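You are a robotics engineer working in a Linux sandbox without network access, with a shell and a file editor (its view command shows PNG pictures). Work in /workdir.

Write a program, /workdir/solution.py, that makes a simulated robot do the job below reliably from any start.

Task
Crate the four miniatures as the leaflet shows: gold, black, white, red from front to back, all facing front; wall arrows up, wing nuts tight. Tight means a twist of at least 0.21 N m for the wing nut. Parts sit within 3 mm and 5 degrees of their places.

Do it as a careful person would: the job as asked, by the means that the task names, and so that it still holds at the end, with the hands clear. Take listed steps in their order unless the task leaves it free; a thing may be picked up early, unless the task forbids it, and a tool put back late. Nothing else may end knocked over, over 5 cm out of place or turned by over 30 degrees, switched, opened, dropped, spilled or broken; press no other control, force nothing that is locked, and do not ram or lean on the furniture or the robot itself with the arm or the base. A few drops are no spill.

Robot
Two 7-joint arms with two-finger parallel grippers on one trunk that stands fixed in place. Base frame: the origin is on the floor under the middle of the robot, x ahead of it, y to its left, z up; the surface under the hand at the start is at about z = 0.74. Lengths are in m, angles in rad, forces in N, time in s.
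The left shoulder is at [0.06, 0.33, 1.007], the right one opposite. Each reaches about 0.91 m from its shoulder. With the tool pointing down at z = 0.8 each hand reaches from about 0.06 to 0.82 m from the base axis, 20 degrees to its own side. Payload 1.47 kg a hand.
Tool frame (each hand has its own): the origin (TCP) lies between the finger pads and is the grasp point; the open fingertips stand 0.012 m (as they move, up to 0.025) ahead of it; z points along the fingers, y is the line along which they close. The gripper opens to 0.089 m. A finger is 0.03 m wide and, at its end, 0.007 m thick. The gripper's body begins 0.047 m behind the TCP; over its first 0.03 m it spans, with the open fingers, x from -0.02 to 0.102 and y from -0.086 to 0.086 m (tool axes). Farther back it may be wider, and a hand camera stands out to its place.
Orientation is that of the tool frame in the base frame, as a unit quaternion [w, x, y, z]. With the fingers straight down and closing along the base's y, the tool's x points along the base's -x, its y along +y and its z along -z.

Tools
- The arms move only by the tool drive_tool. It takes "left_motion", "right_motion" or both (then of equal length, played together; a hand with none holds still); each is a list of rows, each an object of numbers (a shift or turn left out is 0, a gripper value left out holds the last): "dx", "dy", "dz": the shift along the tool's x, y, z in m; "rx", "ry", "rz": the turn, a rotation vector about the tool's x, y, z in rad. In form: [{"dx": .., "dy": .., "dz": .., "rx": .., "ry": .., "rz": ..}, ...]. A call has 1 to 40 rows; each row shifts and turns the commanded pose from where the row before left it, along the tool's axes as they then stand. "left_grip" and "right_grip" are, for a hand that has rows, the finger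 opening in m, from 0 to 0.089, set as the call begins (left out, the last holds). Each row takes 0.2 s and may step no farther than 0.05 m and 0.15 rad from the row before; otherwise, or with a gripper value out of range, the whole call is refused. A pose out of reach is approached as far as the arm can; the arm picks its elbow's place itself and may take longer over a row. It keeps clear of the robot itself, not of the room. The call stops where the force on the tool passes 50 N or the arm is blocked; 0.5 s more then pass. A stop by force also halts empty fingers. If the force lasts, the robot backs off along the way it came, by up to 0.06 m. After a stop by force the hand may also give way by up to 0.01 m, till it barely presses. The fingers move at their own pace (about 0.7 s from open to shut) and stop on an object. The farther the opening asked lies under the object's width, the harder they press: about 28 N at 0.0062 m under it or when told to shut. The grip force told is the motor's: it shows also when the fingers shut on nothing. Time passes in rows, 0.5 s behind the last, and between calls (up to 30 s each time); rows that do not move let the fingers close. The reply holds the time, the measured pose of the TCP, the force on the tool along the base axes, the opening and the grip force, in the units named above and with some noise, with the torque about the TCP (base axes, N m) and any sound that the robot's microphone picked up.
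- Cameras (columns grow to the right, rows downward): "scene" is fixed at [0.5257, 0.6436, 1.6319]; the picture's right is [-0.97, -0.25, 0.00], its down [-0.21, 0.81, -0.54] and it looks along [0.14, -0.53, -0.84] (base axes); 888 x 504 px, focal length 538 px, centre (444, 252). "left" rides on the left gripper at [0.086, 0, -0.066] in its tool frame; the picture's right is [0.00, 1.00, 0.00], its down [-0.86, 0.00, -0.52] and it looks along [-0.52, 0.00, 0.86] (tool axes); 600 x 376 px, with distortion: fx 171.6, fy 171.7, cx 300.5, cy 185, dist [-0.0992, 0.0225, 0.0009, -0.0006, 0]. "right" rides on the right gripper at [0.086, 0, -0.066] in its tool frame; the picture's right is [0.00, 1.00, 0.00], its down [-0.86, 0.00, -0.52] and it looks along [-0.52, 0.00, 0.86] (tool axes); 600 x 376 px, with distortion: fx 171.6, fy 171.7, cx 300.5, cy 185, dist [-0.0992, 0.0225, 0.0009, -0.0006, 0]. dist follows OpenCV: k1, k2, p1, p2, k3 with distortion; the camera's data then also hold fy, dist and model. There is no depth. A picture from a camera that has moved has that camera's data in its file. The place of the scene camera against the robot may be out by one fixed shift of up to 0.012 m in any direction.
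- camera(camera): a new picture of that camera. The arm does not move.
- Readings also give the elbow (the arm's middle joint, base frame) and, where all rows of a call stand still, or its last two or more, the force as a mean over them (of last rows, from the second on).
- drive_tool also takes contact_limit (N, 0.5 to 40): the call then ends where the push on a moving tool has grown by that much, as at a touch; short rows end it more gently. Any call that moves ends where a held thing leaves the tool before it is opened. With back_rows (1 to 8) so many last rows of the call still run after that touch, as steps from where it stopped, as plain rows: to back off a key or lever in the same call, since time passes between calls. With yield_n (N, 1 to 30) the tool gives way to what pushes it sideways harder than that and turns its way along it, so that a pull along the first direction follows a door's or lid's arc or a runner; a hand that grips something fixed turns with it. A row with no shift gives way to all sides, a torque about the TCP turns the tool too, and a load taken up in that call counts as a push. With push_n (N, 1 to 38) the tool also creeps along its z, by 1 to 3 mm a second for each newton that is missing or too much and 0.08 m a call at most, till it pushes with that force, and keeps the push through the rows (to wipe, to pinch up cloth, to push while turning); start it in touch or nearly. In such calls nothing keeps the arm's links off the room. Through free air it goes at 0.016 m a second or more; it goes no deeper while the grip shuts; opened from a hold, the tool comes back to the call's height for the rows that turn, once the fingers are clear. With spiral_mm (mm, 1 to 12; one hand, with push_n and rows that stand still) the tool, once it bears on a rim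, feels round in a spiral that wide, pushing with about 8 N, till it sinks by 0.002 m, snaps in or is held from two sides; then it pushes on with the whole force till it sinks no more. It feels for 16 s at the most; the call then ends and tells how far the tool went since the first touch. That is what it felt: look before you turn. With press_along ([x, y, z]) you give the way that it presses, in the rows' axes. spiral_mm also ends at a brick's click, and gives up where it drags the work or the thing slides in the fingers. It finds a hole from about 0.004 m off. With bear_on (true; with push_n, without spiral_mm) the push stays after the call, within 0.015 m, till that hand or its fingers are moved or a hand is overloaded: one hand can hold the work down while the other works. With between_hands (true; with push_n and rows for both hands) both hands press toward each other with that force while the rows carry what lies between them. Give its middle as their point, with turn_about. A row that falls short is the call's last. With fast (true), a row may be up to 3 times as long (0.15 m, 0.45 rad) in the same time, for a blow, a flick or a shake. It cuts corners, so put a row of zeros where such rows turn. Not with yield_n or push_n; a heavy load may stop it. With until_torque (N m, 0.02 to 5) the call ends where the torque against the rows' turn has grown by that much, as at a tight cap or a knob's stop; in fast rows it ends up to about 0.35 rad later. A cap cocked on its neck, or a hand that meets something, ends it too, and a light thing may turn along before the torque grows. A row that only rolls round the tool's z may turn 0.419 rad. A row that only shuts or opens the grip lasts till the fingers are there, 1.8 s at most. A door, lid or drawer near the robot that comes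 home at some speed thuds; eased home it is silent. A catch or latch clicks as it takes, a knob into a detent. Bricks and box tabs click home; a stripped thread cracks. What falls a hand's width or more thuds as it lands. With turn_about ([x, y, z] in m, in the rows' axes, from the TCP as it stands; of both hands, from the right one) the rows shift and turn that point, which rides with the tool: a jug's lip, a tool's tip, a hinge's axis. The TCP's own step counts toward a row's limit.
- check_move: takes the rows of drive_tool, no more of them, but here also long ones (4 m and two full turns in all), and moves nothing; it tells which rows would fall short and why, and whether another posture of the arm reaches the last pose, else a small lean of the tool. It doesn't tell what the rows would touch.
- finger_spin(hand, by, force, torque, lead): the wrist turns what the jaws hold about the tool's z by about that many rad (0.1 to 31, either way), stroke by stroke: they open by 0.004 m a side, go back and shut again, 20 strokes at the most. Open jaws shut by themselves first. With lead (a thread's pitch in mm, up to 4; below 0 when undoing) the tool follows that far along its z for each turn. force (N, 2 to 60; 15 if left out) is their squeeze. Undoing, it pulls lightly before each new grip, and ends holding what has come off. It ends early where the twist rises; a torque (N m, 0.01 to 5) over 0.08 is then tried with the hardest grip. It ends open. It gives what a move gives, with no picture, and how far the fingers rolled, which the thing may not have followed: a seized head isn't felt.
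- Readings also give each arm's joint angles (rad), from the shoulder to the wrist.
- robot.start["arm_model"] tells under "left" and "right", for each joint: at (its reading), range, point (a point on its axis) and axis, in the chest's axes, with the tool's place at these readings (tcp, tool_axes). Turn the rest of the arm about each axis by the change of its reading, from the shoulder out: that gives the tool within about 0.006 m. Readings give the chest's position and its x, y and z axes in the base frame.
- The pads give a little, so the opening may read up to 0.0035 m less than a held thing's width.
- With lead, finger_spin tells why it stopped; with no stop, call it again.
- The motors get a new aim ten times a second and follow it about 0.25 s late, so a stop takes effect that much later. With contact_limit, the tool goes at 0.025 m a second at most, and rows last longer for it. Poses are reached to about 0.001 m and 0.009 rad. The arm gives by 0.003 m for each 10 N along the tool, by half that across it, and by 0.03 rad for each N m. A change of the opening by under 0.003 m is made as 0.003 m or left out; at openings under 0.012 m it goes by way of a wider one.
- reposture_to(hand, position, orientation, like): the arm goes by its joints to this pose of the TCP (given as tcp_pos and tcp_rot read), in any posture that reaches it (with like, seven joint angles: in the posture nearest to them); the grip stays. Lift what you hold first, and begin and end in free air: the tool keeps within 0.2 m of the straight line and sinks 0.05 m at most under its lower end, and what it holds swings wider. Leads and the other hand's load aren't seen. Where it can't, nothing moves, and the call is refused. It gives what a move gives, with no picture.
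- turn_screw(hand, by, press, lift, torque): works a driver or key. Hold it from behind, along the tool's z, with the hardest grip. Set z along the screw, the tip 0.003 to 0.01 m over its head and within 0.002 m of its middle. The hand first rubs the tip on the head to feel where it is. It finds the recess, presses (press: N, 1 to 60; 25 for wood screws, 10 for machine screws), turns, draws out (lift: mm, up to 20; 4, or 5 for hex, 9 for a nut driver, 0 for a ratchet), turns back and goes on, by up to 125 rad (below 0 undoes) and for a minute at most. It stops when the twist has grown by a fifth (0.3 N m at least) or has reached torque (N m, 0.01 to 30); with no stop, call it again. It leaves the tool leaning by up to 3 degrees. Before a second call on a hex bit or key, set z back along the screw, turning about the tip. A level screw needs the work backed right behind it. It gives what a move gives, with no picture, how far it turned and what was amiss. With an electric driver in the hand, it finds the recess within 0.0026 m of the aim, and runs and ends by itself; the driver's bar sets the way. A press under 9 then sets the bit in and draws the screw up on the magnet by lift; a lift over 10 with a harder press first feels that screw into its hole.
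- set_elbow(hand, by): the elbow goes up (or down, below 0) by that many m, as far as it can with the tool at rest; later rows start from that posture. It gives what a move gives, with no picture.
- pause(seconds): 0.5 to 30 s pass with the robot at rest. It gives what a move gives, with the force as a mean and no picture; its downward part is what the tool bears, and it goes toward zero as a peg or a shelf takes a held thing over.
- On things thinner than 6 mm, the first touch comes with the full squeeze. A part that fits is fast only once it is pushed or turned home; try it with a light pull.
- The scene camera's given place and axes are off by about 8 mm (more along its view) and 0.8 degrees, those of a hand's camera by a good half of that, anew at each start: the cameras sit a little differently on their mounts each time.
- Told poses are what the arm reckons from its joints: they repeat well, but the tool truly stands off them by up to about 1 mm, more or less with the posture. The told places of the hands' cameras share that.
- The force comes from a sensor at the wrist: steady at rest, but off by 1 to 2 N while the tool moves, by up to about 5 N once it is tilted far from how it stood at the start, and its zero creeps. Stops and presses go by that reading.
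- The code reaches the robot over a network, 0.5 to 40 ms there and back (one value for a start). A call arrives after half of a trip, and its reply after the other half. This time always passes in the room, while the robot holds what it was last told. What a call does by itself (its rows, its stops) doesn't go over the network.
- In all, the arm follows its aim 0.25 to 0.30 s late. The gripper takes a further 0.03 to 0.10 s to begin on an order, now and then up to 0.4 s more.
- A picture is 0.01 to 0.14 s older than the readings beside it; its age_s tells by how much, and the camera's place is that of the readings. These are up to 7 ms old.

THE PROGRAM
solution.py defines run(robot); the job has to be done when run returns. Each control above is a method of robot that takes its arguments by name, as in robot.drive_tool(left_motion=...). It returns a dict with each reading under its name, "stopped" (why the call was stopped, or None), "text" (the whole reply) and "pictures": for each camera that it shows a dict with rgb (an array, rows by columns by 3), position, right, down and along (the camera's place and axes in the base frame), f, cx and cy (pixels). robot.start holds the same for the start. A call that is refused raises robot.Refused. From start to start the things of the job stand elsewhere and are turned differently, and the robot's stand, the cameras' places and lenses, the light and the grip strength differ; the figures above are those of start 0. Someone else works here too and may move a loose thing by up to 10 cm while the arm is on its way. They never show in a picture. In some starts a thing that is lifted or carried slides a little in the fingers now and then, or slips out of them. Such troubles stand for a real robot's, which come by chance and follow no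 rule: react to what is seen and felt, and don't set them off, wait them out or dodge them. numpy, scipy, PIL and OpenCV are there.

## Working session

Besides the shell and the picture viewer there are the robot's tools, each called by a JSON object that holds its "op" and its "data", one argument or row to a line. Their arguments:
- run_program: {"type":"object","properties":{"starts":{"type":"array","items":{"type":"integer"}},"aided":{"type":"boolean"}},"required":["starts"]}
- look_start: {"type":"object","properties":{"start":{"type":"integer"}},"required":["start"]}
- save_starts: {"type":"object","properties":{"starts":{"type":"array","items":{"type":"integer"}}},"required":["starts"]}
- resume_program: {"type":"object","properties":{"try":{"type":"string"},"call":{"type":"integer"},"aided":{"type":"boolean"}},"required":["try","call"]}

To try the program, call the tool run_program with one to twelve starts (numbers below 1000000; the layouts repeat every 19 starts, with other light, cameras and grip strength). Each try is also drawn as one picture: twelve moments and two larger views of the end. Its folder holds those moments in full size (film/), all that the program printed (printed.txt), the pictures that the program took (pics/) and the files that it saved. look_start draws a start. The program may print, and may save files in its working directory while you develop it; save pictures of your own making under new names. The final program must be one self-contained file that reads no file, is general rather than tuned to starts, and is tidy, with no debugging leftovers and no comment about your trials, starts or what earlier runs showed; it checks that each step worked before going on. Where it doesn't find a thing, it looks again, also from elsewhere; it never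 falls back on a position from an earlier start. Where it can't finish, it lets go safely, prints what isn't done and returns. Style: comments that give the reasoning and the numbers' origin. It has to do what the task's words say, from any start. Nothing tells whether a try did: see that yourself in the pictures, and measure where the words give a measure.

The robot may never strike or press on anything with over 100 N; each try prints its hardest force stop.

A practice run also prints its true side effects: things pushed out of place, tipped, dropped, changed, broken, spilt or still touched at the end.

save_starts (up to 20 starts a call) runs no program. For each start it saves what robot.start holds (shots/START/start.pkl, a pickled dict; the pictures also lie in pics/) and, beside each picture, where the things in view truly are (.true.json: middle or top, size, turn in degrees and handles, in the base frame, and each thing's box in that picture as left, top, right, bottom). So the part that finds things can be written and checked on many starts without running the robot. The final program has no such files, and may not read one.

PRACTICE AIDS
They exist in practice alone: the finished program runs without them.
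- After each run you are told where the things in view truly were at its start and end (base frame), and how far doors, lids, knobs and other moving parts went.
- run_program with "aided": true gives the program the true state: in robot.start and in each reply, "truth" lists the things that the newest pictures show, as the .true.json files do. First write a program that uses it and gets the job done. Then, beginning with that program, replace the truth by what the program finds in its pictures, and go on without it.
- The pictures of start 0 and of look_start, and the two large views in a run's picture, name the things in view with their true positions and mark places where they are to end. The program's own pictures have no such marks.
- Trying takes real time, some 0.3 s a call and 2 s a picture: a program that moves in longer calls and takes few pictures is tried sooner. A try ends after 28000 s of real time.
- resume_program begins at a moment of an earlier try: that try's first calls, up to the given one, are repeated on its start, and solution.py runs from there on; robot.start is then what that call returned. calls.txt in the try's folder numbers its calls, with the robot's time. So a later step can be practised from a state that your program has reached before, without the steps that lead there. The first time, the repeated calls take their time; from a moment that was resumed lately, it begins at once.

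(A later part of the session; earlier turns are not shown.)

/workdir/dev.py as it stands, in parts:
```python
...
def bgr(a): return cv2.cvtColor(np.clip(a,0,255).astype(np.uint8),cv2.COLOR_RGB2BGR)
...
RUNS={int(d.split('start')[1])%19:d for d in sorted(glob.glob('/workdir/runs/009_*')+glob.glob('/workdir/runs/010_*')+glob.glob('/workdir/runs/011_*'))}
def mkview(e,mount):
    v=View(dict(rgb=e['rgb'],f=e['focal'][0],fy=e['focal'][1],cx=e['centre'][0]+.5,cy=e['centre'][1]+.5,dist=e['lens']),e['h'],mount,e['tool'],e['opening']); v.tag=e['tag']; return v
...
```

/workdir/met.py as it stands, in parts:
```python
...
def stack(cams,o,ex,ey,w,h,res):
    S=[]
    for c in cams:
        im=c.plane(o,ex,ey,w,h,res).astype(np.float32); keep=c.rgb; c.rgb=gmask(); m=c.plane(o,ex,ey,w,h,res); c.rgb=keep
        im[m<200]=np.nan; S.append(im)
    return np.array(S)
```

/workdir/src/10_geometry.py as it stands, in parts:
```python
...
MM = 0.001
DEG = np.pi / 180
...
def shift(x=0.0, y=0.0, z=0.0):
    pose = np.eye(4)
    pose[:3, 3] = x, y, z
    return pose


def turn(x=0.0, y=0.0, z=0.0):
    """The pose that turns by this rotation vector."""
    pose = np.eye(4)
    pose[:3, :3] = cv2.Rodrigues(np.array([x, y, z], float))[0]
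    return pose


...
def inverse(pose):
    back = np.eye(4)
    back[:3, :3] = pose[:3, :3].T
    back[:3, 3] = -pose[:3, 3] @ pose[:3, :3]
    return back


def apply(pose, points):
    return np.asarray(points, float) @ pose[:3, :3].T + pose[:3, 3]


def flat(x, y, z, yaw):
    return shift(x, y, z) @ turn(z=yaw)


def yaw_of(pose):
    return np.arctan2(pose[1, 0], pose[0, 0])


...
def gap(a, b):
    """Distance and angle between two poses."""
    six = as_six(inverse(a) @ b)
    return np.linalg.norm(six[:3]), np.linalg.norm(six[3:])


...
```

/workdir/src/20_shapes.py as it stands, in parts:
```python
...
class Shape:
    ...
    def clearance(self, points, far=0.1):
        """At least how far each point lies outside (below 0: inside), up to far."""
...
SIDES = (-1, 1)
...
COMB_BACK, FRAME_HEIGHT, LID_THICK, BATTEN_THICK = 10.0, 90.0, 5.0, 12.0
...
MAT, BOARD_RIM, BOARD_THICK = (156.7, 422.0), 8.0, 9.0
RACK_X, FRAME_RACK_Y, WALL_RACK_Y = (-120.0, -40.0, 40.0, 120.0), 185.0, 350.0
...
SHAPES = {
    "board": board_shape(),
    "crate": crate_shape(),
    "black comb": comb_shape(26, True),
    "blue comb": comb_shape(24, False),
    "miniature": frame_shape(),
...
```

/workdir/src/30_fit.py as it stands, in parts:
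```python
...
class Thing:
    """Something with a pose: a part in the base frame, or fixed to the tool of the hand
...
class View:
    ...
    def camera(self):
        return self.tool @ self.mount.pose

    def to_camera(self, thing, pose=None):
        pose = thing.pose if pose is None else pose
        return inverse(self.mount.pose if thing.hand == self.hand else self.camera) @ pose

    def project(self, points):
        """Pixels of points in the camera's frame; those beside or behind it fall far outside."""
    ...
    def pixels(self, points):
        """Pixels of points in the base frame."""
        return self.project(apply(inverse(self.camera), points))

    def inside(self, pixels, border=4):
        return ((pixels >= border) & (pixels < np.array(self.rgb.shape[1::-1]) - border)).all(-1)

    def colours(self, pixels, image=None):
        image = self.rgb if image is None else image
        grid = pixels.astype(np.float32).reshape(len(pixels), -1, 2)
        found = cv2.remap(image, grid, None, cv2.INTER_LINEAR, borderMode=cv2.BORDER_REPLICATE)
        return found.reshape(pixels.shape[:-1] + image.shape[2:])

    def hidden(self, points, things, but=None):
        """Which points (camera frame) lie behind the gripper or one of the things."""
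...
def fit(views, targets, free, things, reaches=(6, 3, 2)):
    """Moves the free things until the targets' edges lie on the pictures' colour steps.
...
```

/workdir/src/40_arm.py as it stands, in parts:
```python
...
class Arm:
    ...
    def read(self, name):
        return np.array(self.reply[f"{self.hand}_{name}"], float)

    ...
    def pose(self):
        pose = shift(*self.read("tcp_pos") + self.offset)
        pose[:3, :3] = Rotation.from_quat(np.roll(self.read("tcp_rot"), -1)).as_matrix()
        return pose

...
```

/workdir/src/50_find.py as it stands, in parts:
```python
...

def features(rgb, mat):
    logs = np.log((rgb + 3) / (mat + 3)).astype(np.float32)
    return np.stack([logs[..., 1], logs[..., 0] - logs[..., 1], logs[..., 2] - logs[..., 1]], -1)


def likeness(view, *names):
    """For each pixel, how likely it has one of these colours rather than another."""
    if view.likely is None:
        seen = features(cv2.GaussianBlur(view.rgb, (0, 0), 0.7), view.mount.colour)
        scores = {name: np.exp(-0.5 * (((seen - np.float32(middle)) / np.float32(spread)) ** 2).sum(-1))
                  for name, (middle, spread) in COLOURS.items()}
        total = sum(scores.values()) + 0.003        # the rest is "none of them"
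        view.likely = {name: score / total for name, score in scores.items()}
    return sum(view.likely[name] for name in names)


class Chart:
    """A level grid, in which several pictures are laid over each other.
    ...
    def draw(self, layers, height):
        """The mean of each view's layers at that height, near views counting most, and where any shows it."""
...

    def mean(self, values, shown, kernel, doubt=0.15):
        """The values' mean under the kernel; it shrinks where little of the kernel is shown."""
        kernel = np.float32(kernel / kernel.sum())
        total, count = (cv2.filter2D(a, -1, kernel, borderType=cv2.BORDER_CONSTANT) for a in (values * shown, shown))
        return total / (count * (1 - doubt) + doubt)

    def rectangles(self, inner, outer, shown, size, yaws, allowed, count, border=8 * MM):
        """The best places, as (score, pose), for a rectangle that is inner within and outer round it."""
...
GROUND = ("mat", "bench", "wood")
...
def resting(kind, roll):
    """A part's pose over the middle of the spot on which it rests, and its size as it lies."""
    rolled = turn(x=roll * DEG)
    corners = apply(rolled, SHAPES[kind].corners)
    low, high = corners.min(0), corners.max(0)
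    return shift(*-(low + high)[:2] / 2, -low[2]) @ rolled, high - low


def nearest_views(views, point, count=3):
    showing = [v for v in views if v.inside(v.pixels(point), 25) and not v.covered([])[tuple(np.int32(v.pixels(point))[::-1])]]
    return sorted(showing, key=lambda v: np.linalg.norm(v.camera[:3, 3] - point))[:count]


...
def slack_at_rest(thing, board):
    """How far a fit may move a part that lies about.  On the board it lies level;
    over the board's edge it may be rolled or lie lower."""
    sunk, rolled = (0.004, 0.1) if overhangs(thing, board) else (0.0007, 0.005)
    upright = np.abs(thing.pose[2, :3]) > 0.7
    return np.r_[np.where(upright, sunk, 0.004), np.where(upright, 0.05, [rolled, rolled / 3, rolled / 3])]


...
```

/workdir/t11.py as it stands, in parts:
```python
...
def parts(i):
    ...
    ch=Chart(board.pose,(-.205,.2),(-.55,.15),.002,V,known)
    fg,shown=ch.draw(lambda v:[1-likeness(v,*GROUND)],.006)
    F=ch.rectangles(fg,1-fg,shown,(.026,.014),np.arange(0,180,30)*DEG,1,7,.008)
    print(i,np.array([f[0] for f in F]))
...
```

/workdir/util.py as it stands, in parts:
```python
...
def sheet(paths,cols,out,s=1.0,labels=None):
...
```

View /workdir/v/a.png

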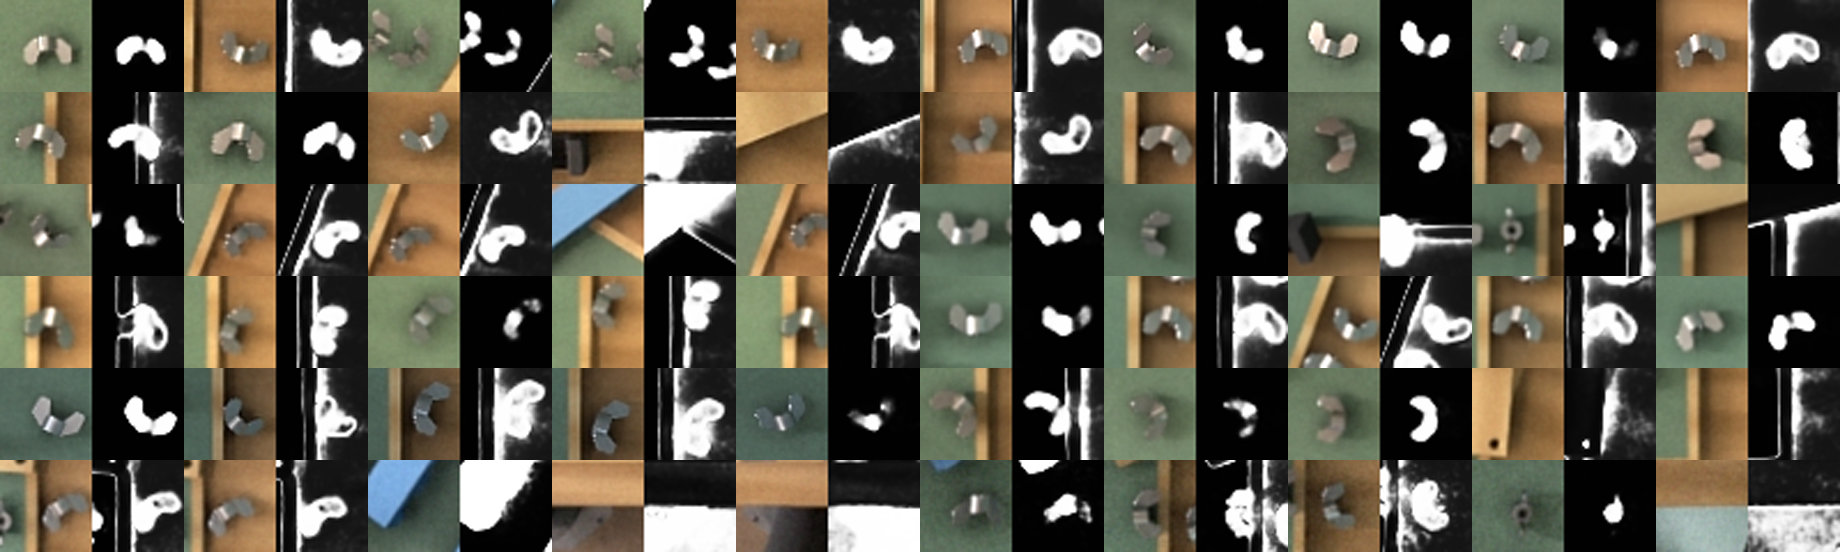

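```bash
cd /workdir && python - <<'E'
s=open('src/50_find.py').read()
s=s.replace('''def features(rgb, mat):
    logs = np.log((rgb + 3) / (mat + 3)).astype(np.float32)
    return np.stack([logs[..., 1], logs[..., 0] - logs[..., 1], logs[..., 2] - logs[..., 1]], -1)
''','''def features(view):
    red, green, blue = np.log((cv2.GaussianBlur(view.rgb, (0, 0), 0.7) + 3) / np.float32(view.mount.colour + 3)).transpose(2, 0, 1)
    return np.array([green, red - green, blue - green])
''').replace("seen = features(cv2.GaussianBlur(view.rgb, (0, 0), 0.7), view.mount.colour)","seen = features(view).transpose(1, 2, 0)")
s=s.replace('''    def mean(self, values''','''    def oddness(self, height):
        """How far each cell's colour is from its surroundings (0 to 1), and where it is shown.
        The board's rim and the wood's grain run along the chart's axes, so a median along
        one of them keeps these and loses only small things.  Shade counts little."""
        *layers, shown = self.draw(features, height)
        layers, distances = np.array(layers), []
        for axis in (1, 2):
            index = np.arange(layers.shape[axis])
            copies = [layers.take(index + round(k * 0.009 / self.cell), axis, mode="clip") for k in range(-4, 5)]
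            distances.append((((layers - np.median(copies, axis=0)).T / (0.4, 0.07, 0.07)).T ** 2).sum(0))
        distance = np.min(distances, axis=0)
        return np.float32(distance / (distance + 1)), shown

    def mean(self, values''')
open('src/50_find.py','w').write(s)
s=open('t11.py').read()
s=s.replace("""    fg,shown=ch.draw(lambda v:[1-likeness(v,*GROUND)],.006)
    F=ch.rectangles(fg,1-fg,shown,(.026,.014),np.arange(0,180,30)*DEG,1,7,.008)""","""    fg,shown=ch.oddness(.004)
    P=apply(board.pose@shift(z=.006),ch.grid).reshape(-1,3); ok=np.ones(len(P),bool)
    for t in known: ok&=t.shape.clearance(apply(inverse(t.pose),P),.02)>.006
    F=ch.rectangles(fg,1-fg,shown*ok.reshape(fg.shape),(.022,.014),np.arange(0,180,30)*DEG,ok.reshape(fg.shape),7,.008)""")
open('t11.py','w').write(s)
E
python t11.py
```

```text
0 [0.73 0.66 0.59 0.55 0.48 0.45 0.39]
1 [0.71 0.65 0.65 0.64 0.45 0.45 0.42]
2 [0.69 0.67 0.65 0.6  0.56 0.54 0.48]
3 [0.7  0.66 0.63 0.56 0.47 0.43 0.42]
4 [0.72 0.66 0.63 0.59 0.54 0.52 0.44]
5 [0.65 0.63 0.62 0.45 0.45 0.45 0.43]
6 [0.64 0.6  0.57 0.56 0.49 0.4  0.39]
7 [0.63 0.6  0.59 0.57 0.46 0.37 0.37]
8 [0.7  0.63 0.62 0.59 0.48 0.48 0.45]
9 [0.66 0.63 0.63 0.63 0.51 0.49 0.44]
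10 [0.65 0.62 0.62 0.61 0.49 0.39 0.33]
11 [0.67 0.66 0.61 0.61 0.54 0.43 0.4 ]
13 [0.67 0.63 0.62 0.61 0.57 0.53 0.4 ]
14 [0.66 0.65 0.64 0.62 0.58 0.44 0.36]
15 [0.6  0.58 0.57 0.51 0.48 0.43 0.4 ]
16 [0.63 0.57 0.56 0.55 0.51 0.31 0.3 ]
17 [0.67 0.6  0.58 0.51 0.46 0.45 0.43]
18 [0.74 0.68 0.65 0.64 0.58 0.58 0.44]
```

View /workdir/v/a.png

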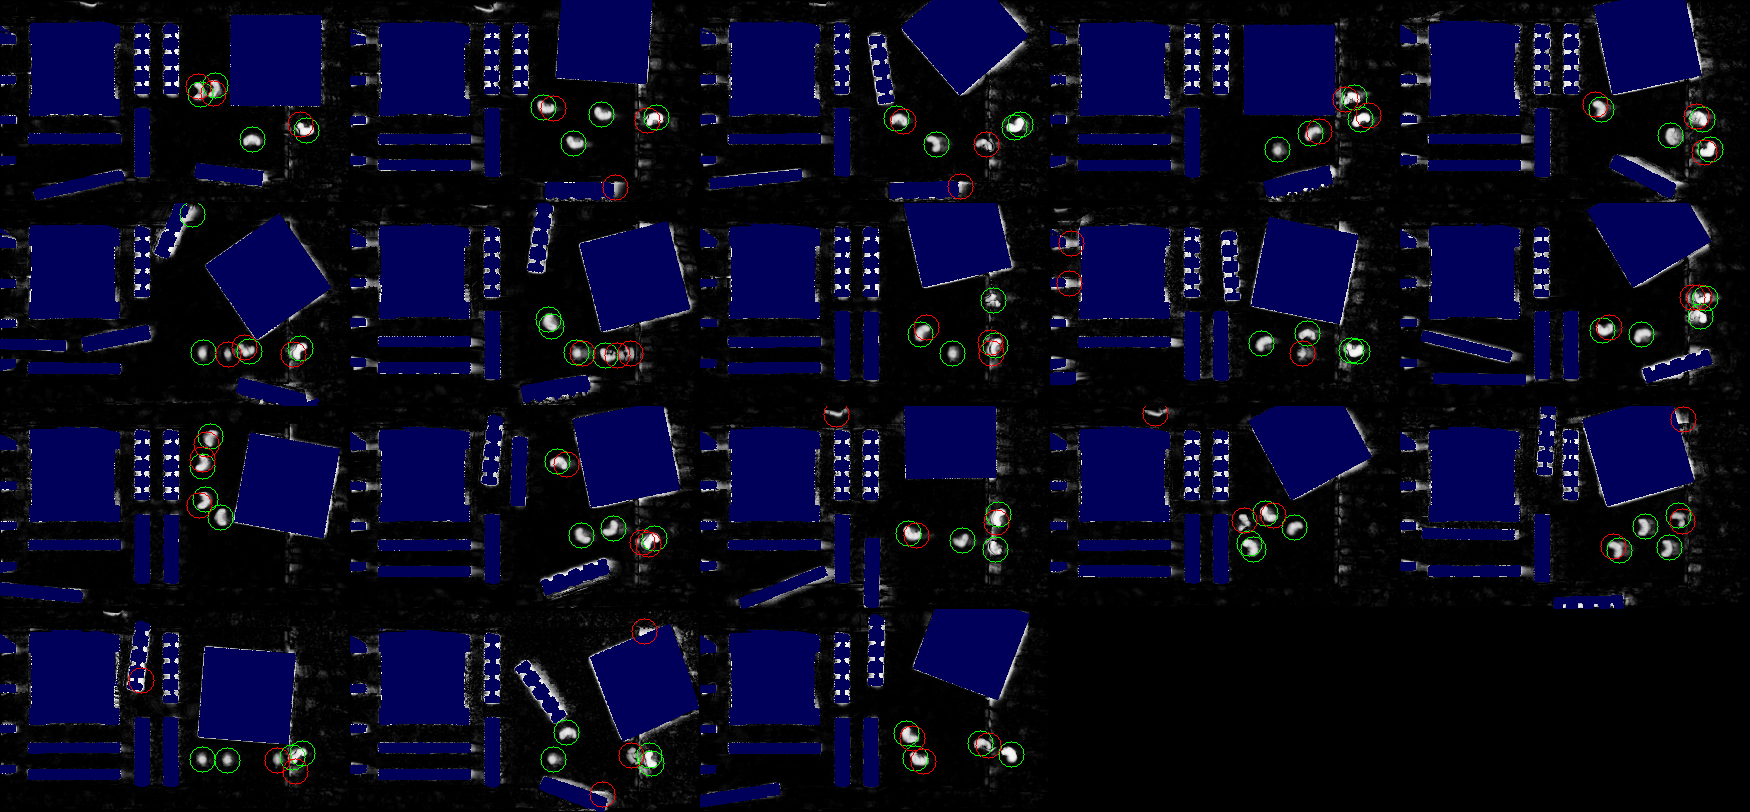

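```bash
cd /workdir && python - <<'E'
s=open('src/50_find.py').read()
s=s.replace('DEBUG=0\n','''

def settle_nut(place, views, board, things):
    """The nut near a place, as (score, thing).  It is bright metal that mirrors the mat, so it is told
    by being unlike its surroundings: each way it may lie is drawn as each camera would see it on the
    ground, and the best matches are fitted by their edges."""
    x, y, _ = apply(inverse(board.pose), place[:3, 3])
    outside = max(abs(x) / MM - MAT[0], abs(y) / MM - MAT[1]) - BOARD_RIM
    ground = board.pose @ shift(x, y, -np.clip(outside / 2, 0, BOARD_THICK) * MM)
    maps = []
    for view in views:
        odd, shown = Chart(ground, (-0.05, 0.0505), (-0.05, 0.0505), MM, [view], things).oddness(0)
        maps.append((odd - 0.45) * shown)

    def match(pose):
        """The score for each shift by up to 12 mm."""
        total = 0
        for view, odd in zip(views, maps):
            eye, mask = apply(inverse(ground), view.camera[:3, 3]), np.zeros((77, 77), np.uint8)
            for solid in SHAPES["nut"].solids:
                rays = apply(pose, solid.corners) - eye
                cells = (eye - rays * eye[2] / rays[:, 2:])[:, 1::-1] / MM + 38
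                cv2.fillConvexPoly(mask, cv2.convexHull(np.int32(cells * 16)), 1, shift=4)
            total = total + cv2.matchTemplate(odd, np.float32(mask), cv2.TM_CCORR)
        return total / len(views)

    tries = []
    for roll, yaws in ((0, range(0, 180, 15)), (90, range(0, 360, 15)), (180, range(0, 180, 15))):
        rest, matches = resting("nut", roll)[0], []
        for yaw in yaws:
            scores = match(turn(z=yaw * DEG) @ rest)
            row, column = np.unravel_index(scores.argmax(), scores.shape)
            matches.append((scores.max(), flat((row - 12) * MM, (column - 12) * MM, 0, yaw * DEG) @ rest))
        for _, pose in sorted(matches, key=lambda m: -m[0])[:2 if roll < 180 else 1]:
            nut = Thing("nut", ground @ pose)
            slack = slack_at_rest(nut, board) * [0.5, 0.5, 0.5, 3, 3, 3]
            slack[3:] = slack[3:].clip(0.1 if roll else 0, None)        # lying, it rocks on its round body
            (support, _), = fit(views, [nut], {nut: slack}, things, (3, 2, 2))
            cover = match(inverse(ground) @ nut.pose)[12, 12]
            tries.append((support ** 2 * max(cover, 0) ** 0.5 / 10, nut))
            if DEBUG: print('   ',roll,'%.2f %.0f'%(support,cover),end='')
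    if DEBUG: print()
    return max(tries, key=lambda t: t[0])


def search_nuts(chart, board, things, allowed, count):
    odd, shown = chart.oddness(4 * MM)
    cells = apply(chart.frame @ shift(z=6 * MM), chart.grid).reshape(-1, 3)
    bare = np.all([t.shape.clearance(apply(inverse(t.pose), cells), 0.01) > 5 * MM for t in things], axis=0).reshape(odd.shape)
    found = []
    for score, place in chart.rectangles(odd, 1 - odd, shown * bare, (0.02, 0.02), np.zeros(1), allowed & bare, count + 5):
        if score > 0.25 and all(gap(place, nut.pose)[0] > 0.018 for _, nut in found):
            others = things + [nut for score, nut in found if score > 0.2]
            found.append(settle_nut(place, nearest_views(chart.views, place[:3, 3]), board, others))
    return sorted(found, key=lambda f: -f[0])
DEBUG=0
''')
open('src/50_find.py','w').write(s)
E
cat > t12.py <<'E'
from t11 import *
ims=[]; dev.DEBUG=len(sys.argv)>1
for i in [int(a) for a in sys.argv[1:]] or sorted(RUNS):
    V,crate,board,T,known=parts(i); t0=time.time()
    ch=Chart(board.pose,(-.24,.2),(-.58,.15),.002,V,known)
    F=search_nuts(ch,board,known,(ch.xs[:,None]>-.19)&(ch.xs[:,None]<.17)&(ch.ys[None]>-.55),4)
    out=''
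    for x in T:
        if x.kind=='nut':
            n=min((f[1] for f in F),key=lambda n:np.linalg.norm(n.middle-x.t['centre'])); out+=' | %s tilt %d/%d yaw %d'%(np.round((n.middle-x.t['centre'])*1e3),np.degrees(np.arccos(n.pose[2,2])),x.t['tilt'],(np.degrees(yaw_of(n.pose))-x.t['yaw']+90)%180-90)
    print(i,np.array([f[0] for f in F]),out,'%.1fs'%(time.time()-t0))
    for s,n in (F+F)[:5]:
        v=nearest_views(V,n.middle,1)[0]; u=np.int32(v.pixels(n.middle)); v2=mkview(dict(rgb=v.rgb*1.3,focal=v.focal,centre=v.centre,lens=v.lens,h=v.hand,tool=v.tool,opening=.089,tag=''),v.mount)
        ims.append(draw(v2,[n],[],3,(u[0]-20,u[1]-20,u[0]+20,u[1]+20)))
sheet(ims,15,'v/a.png',1.0)
E
python t12.py
```

```text
0 [0.7  0.62 0.6  0.45 0.16 0.08]  | [-0. -0. -2.] tilt 94/90 yaw 0 2.1s
1 [0.71 0.68 0.65 0.56 0.15 0.05 0.04]  | [-0.  0. -1.] tilt 90/90 yaw 0 2.4s
2 [0.83 0.66 0.58 0.53 0.17 0.05 0.04]  | [1. 1. 2.] tilt 7/90 yaw -15 2.4s
3 [0.7  0.65 0.58 0.46 0.13 0.02 0.  ]  | [-0. -0. -2.] tilt 92/90 yaw 2 2.4s
4 [0.71 0.7  0.66 0.53 0.13 0.13 0.12 0.11]  | [-0.  1. -1.] tilt 92/90 yaw 0 2.8s
5 [0.58 0.44 0.37 0.21 0.15 0.14 0.13]  | [ 2.  0. -1.] tilt 0/0 yaw 4 2.4s
6 [0.68 0.47 0.35 0.33 0.08 0.06 0.04 0.02]  | [-0. -1. -1.] tilt 90/90 yaw 0 2.6s
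7 [0.52 0.46 0.31 0.2  0.14 0.03 0.03 0.01]  | [5. 5. 6.] tilt 3/84 yaw -84 2.5s
8 [0.72 0.7  0.62 0.49 0.17 0.13 0.1  0.08]  | [-1.  0. -1.] tilt 92/90 yaw -1 2.6s
9 [0.63 0.58 0.52 0.5  0.14 0.07 0.03]  | [-0.  2. -1.] tilt 87/90 yaw -2 2.2s
10 [0.76 0.7  0.67 0.62 0.19 0.18 0.12 0.03]  | [-0.  0. -2.] tilt 90/90 yaw 1 2.4s
11 [0.7  0.65 0.55 0.53 0.09 0.   0.  ]  | [ 0. -1. -2.] tilt 89/90 yaw 0 2.3s
13 [0.86 0.8  0.61 0.51 0.15 0.11 0.07]  | [-0.  1. -1.] tilt 98/90 yaw -5 2.3s
14 [0.72 0.67 0.58 0.29 0.15 0.12 0.11 0.07 0.07]  | [-0.  1.  0.] tilt 94/90 yaw 1 2.9s
15 [0.55 0.55 0.53 0.36 0.11 0.09 0.07 0.02]  | [ 1.  0. -1.] tilt 94/90 yaw 0 2.6s
16 [0.59 0.52 0.38 0.37 0.1  0.08 0.04 0.  ]  | [-0.  0. -2.] tilt 0/0 yaw 1 2.6s
17 [0.73 0.55 0.46 0.42 0.27 0.2  0.18]  | [ 0. -0. -1.] tilt 0/0 yaw 0 2.4s
18 [0.66 0.64 0.52 0.48 0.07 0.04 0.02]  | [-1.  1. -1.] tilt 97/90 yaw 0 2.3s
```

View /workdir/v/a.png

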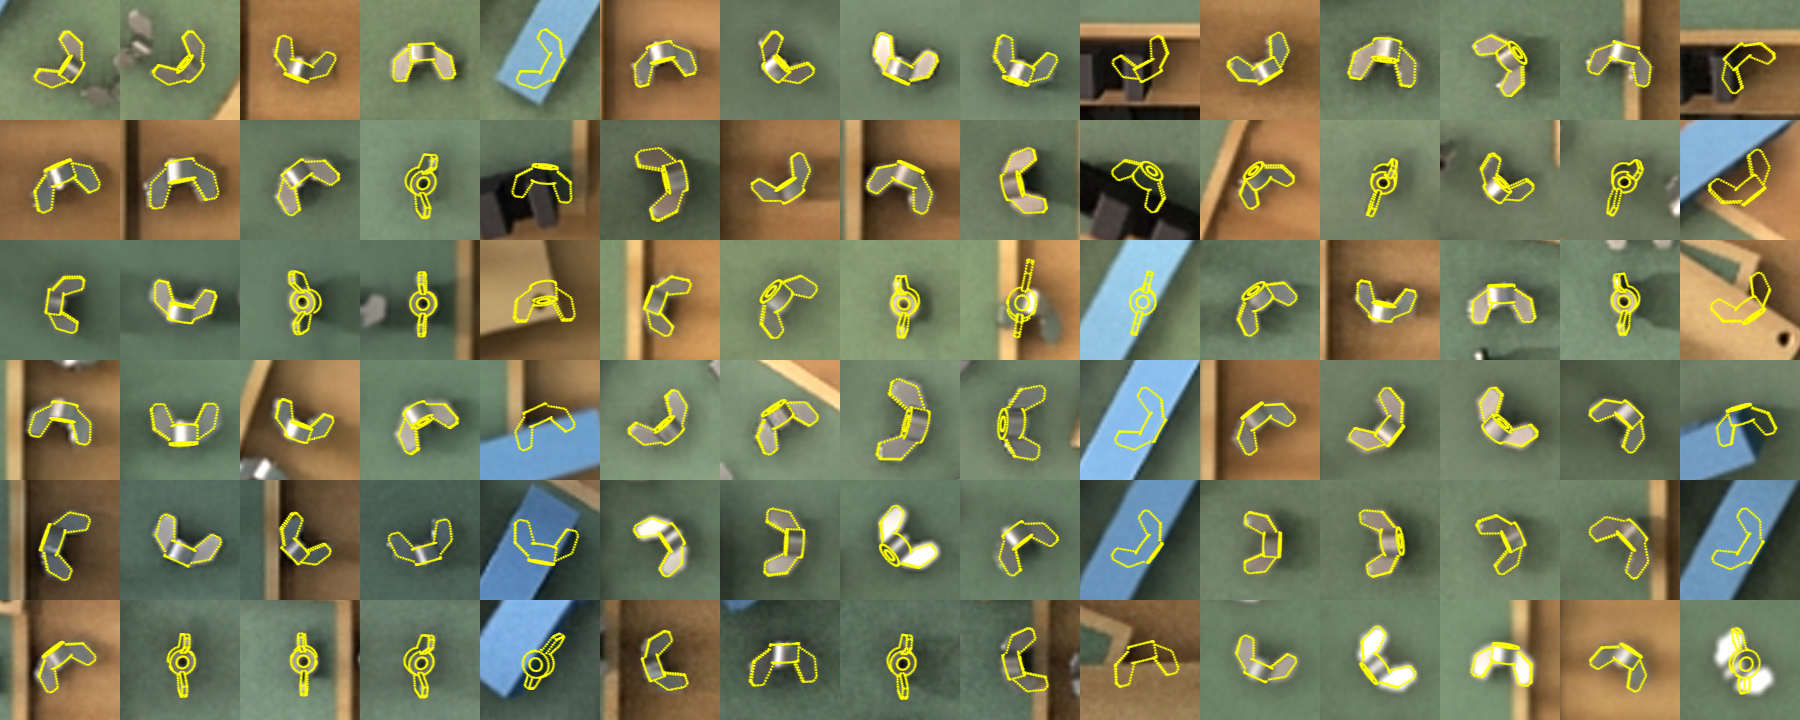

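```bash
cd /workdir
cat > t13.py <<'E'
from t11 import *
ims=[]
for i in (0,3,9,15):
    V,crate,board,T,known=parts(i)
    ch=Chart(board.pose,(-.3,.5),(-.8,.45),.004,V)
    w,shown=ch.draw(lambda v:[likeness(v,'bench','wood')],-.009)
    m=(np.abs(ch.ys)<.4); print(i,'x',[(int(x*1000),round(float(a),1)) for x,a in zip(ch.xs,(w*shown)[:,m].sum(1)/(shown[:,m].sum(1)+1)) if -.215<x<-.16])
    m=(np.abs(ch.xs)<.15); print(i,'y',[(int(x*1000),round(float(a),1)) for x,a in zip(ch.ys,(w*shown)[m].sum(0)/(shown[m].sum(0)+1)) if -.62<x<-.56])
    # faces
    for t in T:
        if t.kind in('miniature','wall') and i in (0,15):
            for side in (-1,1):
                best=None
                for v in V:
                    eye=apply(inverse(t.pose),v.camera[:3,3]); 
                    if eye[1]*side<.03: continue
                    G=np.stack(np.meshgrid(np.arange(-73,73,1.)*MM,[side*.004],np.arange(112,0,-1.)*MM,indexing='ij'),-1)[:,0].transpose(1,0,2)
                    P=apply(v.to_camera(t),G); hid=v.hidden(P.reshape(-1,3)[::7],[k for k in known if k.kind!=t.kind or gap(k.pose,t.pose)[0]>.01]); px=v.project(P)
                    q=abs(eye[1])/np.linalg.norm(eye)**3*(1-hid.mean())*v.inside(px).mean()
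                    if best is None or q>best[0]: best=(q,v.colours(px))
                ims.append(bgr(best[1]*1.3) if best else np.zeros((112,146,3),np.uint8))
sheet(ims,8,'v/a.png',1.3)
E
python t13.py
```

```text
0 x [(-211, 0.2), (-207, 0.7), (-203, 0.9), (-199, 0.9), (-195, 0.8), (-191, 0.8), (-187, 0.8), (-183, 0.8), (-179, 0.7), (-175, 0.7), (-171, 0.6), (-167, 0.6), (-163, 0.6)]
0 y [(-619, 0.0), (-615, 0.0), (-611, 0.0), (-607, 0.0), (-603, 0.0), (-599, 0.0), (-595, 0.3), (-591, 0.8), (-587, 0.8), (-583, 0.8), (-579, 0.9), (-575, 0.9), (-571, 0.9), (-567, 0.9), (-563, 0.9)]
3 x [(-211, 0.3), (-207, 0.8), (-203, 0.9), (-199, 0.9), (-195, 0.8), (-191, 0.8), (-187, 0.8), (-183, 0.8), (-179, 0.8), (-175, 0.7), (-171, 0.7), (-167, 0.7), (-163, 0.7)]
3 y [(-619, 0.0), (-615, 0.0), (-611, 0.0), (-607, 0.0), (-603, 0.0), (-599, 0.0), (-595, 0.5), (-591, 0.8), (-587, 0.9), (-583, 0.9), (-579, 0.9), (-575, 0.9), (-571, 0.9), (-567, 0.9), (-563, 0.9)]
9 x [(-211, 0.3), (-207, 0.8), (-203, 0.9), (-199, 0.9), (-195, 0.9), (-191, 0.9), (-187, 0.9), (-183, 0.9), (-179, 0.9), (-175, 0.8), (-171, 0.8), (-167, 0.8), (-163, 0.6)]
9 y [(-619, 0.0), (-615, 0.0), (-611, 0.0), (-607, 0.0), (-603, 0.0), (-599, 0.0), (-595, 0.4), (-591, 0.8), (-587, 0.9), (-583, 0.9), (-579, 0.9), (-575, 0.9), (-571, 0.9), (-567, 0.9), (-563, 0.9)]
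15 x [(-211, 0.2), (-207, 0.6), (-203, 0.7), (-199, 0.7), (-195, 0.7), (-191, 0.7), (-187, 0.7), (-183, 0.7), (-179, 0.8), (-175, 0.8), (-171, 0.8), (-167, 0.9), (-163, 0.8)]
15 y [(-619, 0.0), (-615, 0.0), (-611, 0.0), (-607, 0.0), (-603, 0.0), (-599, 0.0), (-595, 0.4), (-591, 0.8), (-587, 0.9), (-583, 0.9), (-579, 0.9), (-575, 0.9), (-571, 0.9), (-567, 0.9), (-563, 0.9)]
```

View /workdir/v/a.png

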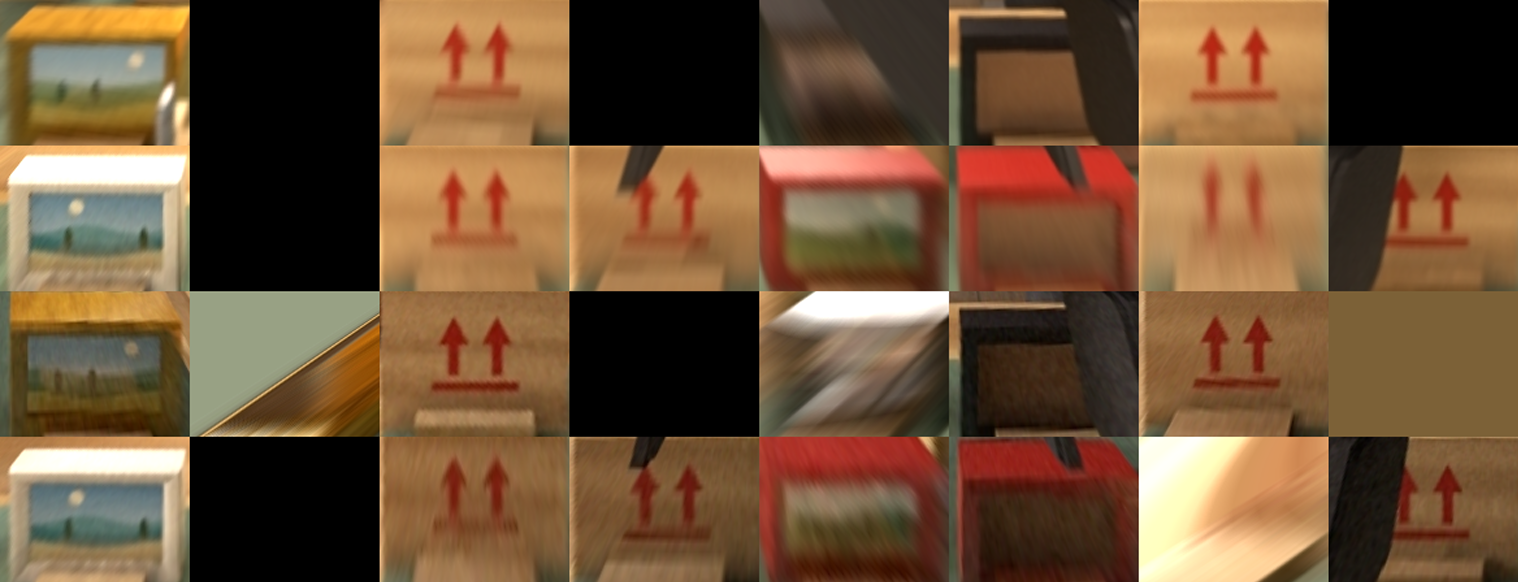

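```bash
cd /workdir && python - <<'E'
s=open('src/50_find.py').read()
s=s.replace('DEBUG=0\n','''

def bench_edges(views, board):
    """Where the bench ends in front of the board and on its right, there at the room's wall (board's frame)."""
    chart = Chart(board.pose, (-0.4, 0.15), (-0.9, 0.4), 4 * MM, views)
    wood, shown = chart.draw(lambda view: [likeness(view, "bench", "wood")], -BOARD_THICK * MM)
    edges = []
    for axis, (places, across) in enumerate(((chart.xs, chart.ys), (chart.ys, chart.xs))):
        beside = np.abs(across) < MAT[1 - axis] * MM
        seen, wooden = (a.compress(beside, 1 - axis).sum(1 - axis) for a in (shown, wood * shown))
        ended = (wooden < 0.25 * seen) & (places < -(MAT[axis] + BOARD_RIM + 20) * MM)
        edges.append(places[ended].max(initial=places[0]))
    return edges


def face_colour(thing, views, things, xs, ys, zs, normal):
    """The median colour features of a patch (mm) on a part's face, or None if no picture shows it."""
    spots, seen = np.array(list(itertools.product(xs, ys, zs))) * MM, np.zeros((0, 3))
    for view in views:
        pose = view.to_camera(thing)
        points = apply(pose, spots)
        pixels = view.project(points)
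        # At a glancing angle the patch would be only a few pixels deep.
        facing = -points @ pose[:3, :3] @ normal / (points ** 2).sum(1) > 1.2
        good = facing & view.inside(pixels) & ~view.hidden(points, [t for t in things if t is not thing])
        if good.any():
            seen = np.vstack([seen, view.colours(pixels[good], features(view).transpose(1, 2, 0))])
    return np.median(seen, axis=0) if len(seen) >= len(spots) / 2 else None


def frame_colour(frame, views, things):
    """Gold lacks blue, red lacks green; black and white differ by brightness alone."""
    seen = face_colour(frame, views, things, range(-55, 56, 10), (-2, 0, 2), (FRAME_HEIGHT,), (0, 0, 1))
    if seen is None:
        return None
    green, red, blue = seen
    return "gold" if blue < -0.35 else "red" if red > 0.6 else "white" if green > 0.2 else "black"


def faces_forward(frame, views, things):
    """Whether the picture is on the model's -y side: its sky is grey or blue, the back is brown."""
    votes = []
    for side in SIDES:
        seen = face_colour(frame, views, things, range(-40, 41, 10), (5 * side,), (56, 62, 68), (0, side, 0))
        if seen is not None:
            votes.append(side * (seen[1] - seen[2] - 0.42))
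    if DEBUG: print('  facing',np.array(votes))
    return sum(votes) > 0 if votes else None


def arrows_up(wall, views, things):
    """The arrows stand on a red bar 35 mm over the wall's lower edge; the same spot under the upper edge is bare."""
    for side in SIDES:
        low, high = (face_colour(wall, views, things, (-4, 0, 4), (2.5 * side,), zs, (0, side, 0))
                     for zs in ((34, 35, 36), (76, 77, 78)))
        if DEBUG and low is not None and high is not None: print('  arrows',low[1]-high[1])
        if low is not None and high is not None and abs(low[1] - high[1]) > 0.08:
            return low[1] > high[1]
    return None


def rack_places(kind, board):
    y = FRAME_RACK_Y if kind == "miniature" else WALL_RACK_Y
    return [board.pose @ flat(x * MM, y * MM, 0, -np.pi / 2) for x in RACK_X]


# A part in a rack is held across, leans a little, and can slide along.
IN_RACK = (0.01, 0.001, 0.0007, 0.01, 0.003, 0.005)
DEBUG=0
''')
open('src/50_find.py','w').write(s)
E
cat > t13.py <<'E'
from t11 import *
dev.DEBUG=0
for i in sorted(RUNS):
    V,crate,board,T,known=parts(i); t0=time.time()
    R=[Thing(k,p) for k in('miniature','wall') for p in rack_places(k,board)]; things=R+[crate,board]
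    W=[v for v in V if v.tag in('racks','first','crate') and v.hand=='left']
    out=''
    for t in R:
        s=fit(nearest_views(W,t.middle,4),[t],{t:IN_RACK},things,(6,3,2))[0][0]; x=min(T,key=lambda x:np.linalg.norm(x.middle-t.middle))
        out+=' %.2f/%.1f'%(s,np.linalg.norm(x.middle-t.middle)*1e3)
        if t.kind=='miniature':
            c=face_colour(t,W,things,range(-55,56,10),(-2,0,2),(90,),(0,0,1)); out+=' '+str(frame_colour(t,W,things))[0]+str(c)
            for side in SIDES:
                c=face_colour(t,W,things,range(-40,41,10),(5*side,),(56,62,68),(0,side,0)); out+=' -' if c is None else ' %.2f'%(c[1]-c[2])
        else: out+=str(arrows_up(t,W,things))[0]
    print(i,np.array(bench_edges(V,board))*1e3,out.replace('  ',' '),'%.1f'%(time.time()-t0))
E
python t13.py
```

```text
0 [-212. -600.]  0.77/1.5 b[-0.33 0.2  0.14] - 0.72 0.73/0.5 r[-0.47 1.16 0.05] - - 0.70/1.3 g[ 0.29 0.42 -0.85] -0.20 - 0.60/2.3 w[0.8 0.14 0.17] -0.29 - 0.82/1.1T 0.80/1.3N 0.78/1.2T 0.70/1.2T 0.8
1 [-212. -596.]  0.82/2.9 b[-0.59 0.23 0.12] - 0.75 0.77/2.6 r[-0.4  1.04 0.06] 0.14 - 0.80/2.7 g[ 0.3  0.42 -0.77] - - 0.65/2.4 w[0.78 0.16 0.12] -0.25 - 0.86/3.1T 0.86/2.9N 0.88/3.3N 0.84/3.1T 0.8
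2 [-212. -600.]  0.77/1.3 b[-0.73 0.23 0.14] - 0.81 0.72/0.9 r[-0.31 0.99 0.07] 0.08 - 0.76/1.5 g[ 0.13 0.47 -0.88] - - 0.64/1.4 w[0.72 0.16 0.12] -0.28 - 0.84/1.8T 0.85/2.0N 0.88/2.1N 0.82/1.4N 0.8
3 [-216. -600.]  0.77/2.2 b[-0.67 0.23 0.12] - 0.73 0.71/1.4 r[-0.49 1.19 0.06] - - 0.75/1.7 g[ 0.4  0.43 -0.76] -0.13 - 0.62/0.9 w[0.85 0.18 0.12] -0.27 - 0.73/1.8T 0.79/2.4N 0.80/2.4N 0.82/1.3N 0.8
4 [-216. -600.]  0.75/2.0 b[-0.68 0.21 0.13] - 0.78 0.70/2.0 r[-0.58 1.17 0.04] - - 0.69/2.1 g[ 0.22 0.43 -0.81] - - 0.59/2.3 w[0.72 0.15 0.14] -0.29 - 0.79/1.8T 0.75/2.3N 0.72/2.8N 0.81/3.1T 0.8
5 [-212. -600.]  0.74/1.8 b[-0.27 0.24 0.1 ] - 0.70 0.72/1.3 r[-0.39 1.14 0.06] - - 0.74/1.6 g[ 0.3  0.41 -0.77] - - 0.62/1.4 w[0.75 0.14 0.15] -0.26 - 0.81/2.3T 0.75/2.4N 0.79/2.2N 0.71/0.7N 0.7
6 [-212. -600.]  0.82/1.8 b[-0.7  0.22 0.12] - 0.74 0.78/1.4 r[-0.36 1.03 0.04] 0.13 - 0.77/1.0 g[ 0.4  0.42 -0.78] - - 0.67/1.8 w[0.75 0.19 0.11] -0.23 - 0.86/2.2T 0.85/2.5T 0.85/2.0N 0.86/2.5N 0.7
7 [-216. -600.]  0.80/3.1 b[-0.3  0.21 0.13] - 0.71 0.71/2.7 r[-0.4  1.12 0.06] - - 0.73/3.0 g[ 0.35 0.4 -0.81] - - 0.60/2.9 w[0.83 0.14 0.16] -0.30 - 0.81/3.1T 0.73/3.6N 0.77/3.9N 0.73/5.2T 0.8
8 [-216. -596.]  0.70/1.2 b[-0.79 0.24 0.12] - 0.74 0.72/1.1 r[-0.56 1.16 0.05] - - 0.72/1.0 g[ 0.36 0.45 -0.81] -0.08 - 0.59/0.8 w[0.79 0.18 0.1 ] -0.25 - 0.75/0.8T 0.74/1.3N 0.77/1.4N 0.78/1.6N 0.8
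9 [-216. -600.]  0.82/1.4 b[-0.61 0.21 0.14] - 0.75 0.78/1.2 r[-0.41 1.06 0.06] 0.07 - 0.77/1.4 g[ 0.02 0.45 -0.85] -0.17 - 0.61/0.9 w[0.6 0.13 0.17] -0.28 - 0.83/1.7T 0.84/1.7T 0.85/1.8T 0.84/1.8T 0.8
10 [-216. -600.]  0.78/2.7 b[-0.64 0.23 0.13] - 0.70 0.75/1.9 r[-0.39 1.11 0.08] - - 0.76/2.6 g[ 0.32 0.44 -0.82] -0.15 - 0.67/2.8 w[0.89 0.17 0.13] -0.27 - 0.86/2.4T 0.80/3.1N 0.83/2.7N 0.80/2.6T 0.8
11 [-216. -600.]  0.79/2.4 b[-0.56 0.25 0.1 ] - 0.80 0.72/1.5 r[-0.42 1.13 0.04] - - 0.78/2.5 g[ 0.35 0.41 -0.8 ] -0.07 - 0.63/1.9 w[0.77 0.16 0.12] -0.22 - 0.85/2.3T 0.80/2.7N 0.85/2.8N 0.80/2.2T 0.8
13 [-212. -600.]  0.79/1.2 b[-0.71 0.24 0.11] - 0.75 0.72/1.5 r[-0.51 1.18 0.05] - - 0.75/1.6 g[ 0.45 0.4 -0.73] -0.07 - 0.61/1.4 w[0.76 0.19 0.1 ] -0.24 - 0.80/1.5T 0.81/1.6N 0.85/1.9N 0.82/1.5T 0.8
14 [-216. -600.]  0.83/1.2 b[-0.49 0.24 0.13] - 0.79 0.78/1.6 r[-0.41 1.16 0.05] - - 0.82/1.4 g[ 0.39 0.43 -0.75] -0.12 - 0.66/2.7 w[0.82 0.17 0.13] -0.25 - 0.90/1.6T 0.85/1.7N 0.90/1.6N 0.85/1.6T 0.8
15 [-212. -600.]  0.82/1.8 b[-0.78 0.27 0.12] - 0.87 0.75/1.6 r[-0.59 1.26 0.02] - - 0.74/1.1 g[ 0.31 0.48 -0.91] -0.08 - 0.67/1.1 w[0.77 0.17 0.12] -0.25 - 0.83/1.5T 0.87/1.6N 0.86/1.6N 0.84/1.6T 0.9
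16 [-216. -600.]  0.82/2.1 b[-0.43 0.23 0.13] - 0.79 0.76/1.8 r[-0.34 1.08 0.07] - - 0.74/1.2 g[ 0.32 0.42 -0.83] - - 0.65/1.5 w[0.8 0.16 0.13] -0.27 - 0.79/1.9T 0.78/2.1N 0.77/2.0N 0.82/1.7T 0.9
17 [-216. -600.]  0.80/1.3 b[-0.48 0.23 0.14] - 0.71 0.76/0.6 r[-0.51 1.19 0.04] - - 0.70/0.8 g[ 0.14 0.49 -0.88] - - 0.63/1.7 w[0.72 0.2 0.09] -0.28 - 0.81/1.1T 0.79/0.8N 0.81/0.7N 0.78/1.3T 0.8
18 [-216. -600.]  0.83/1.1 b[-0.36 0.22 0.13] - 0.68 0.77/1.1 r[-0.38 1.07 0.07] - - 0.75/1.1 g[ 0.33 0.4 -0.75] -0.15 - 0.63/0.9 w[0.75 0.15 0.17] -0.30 - 0.82/0.9T 0.77/1.0N 0.76/1.0T 0.74/0.5T 0.9
```

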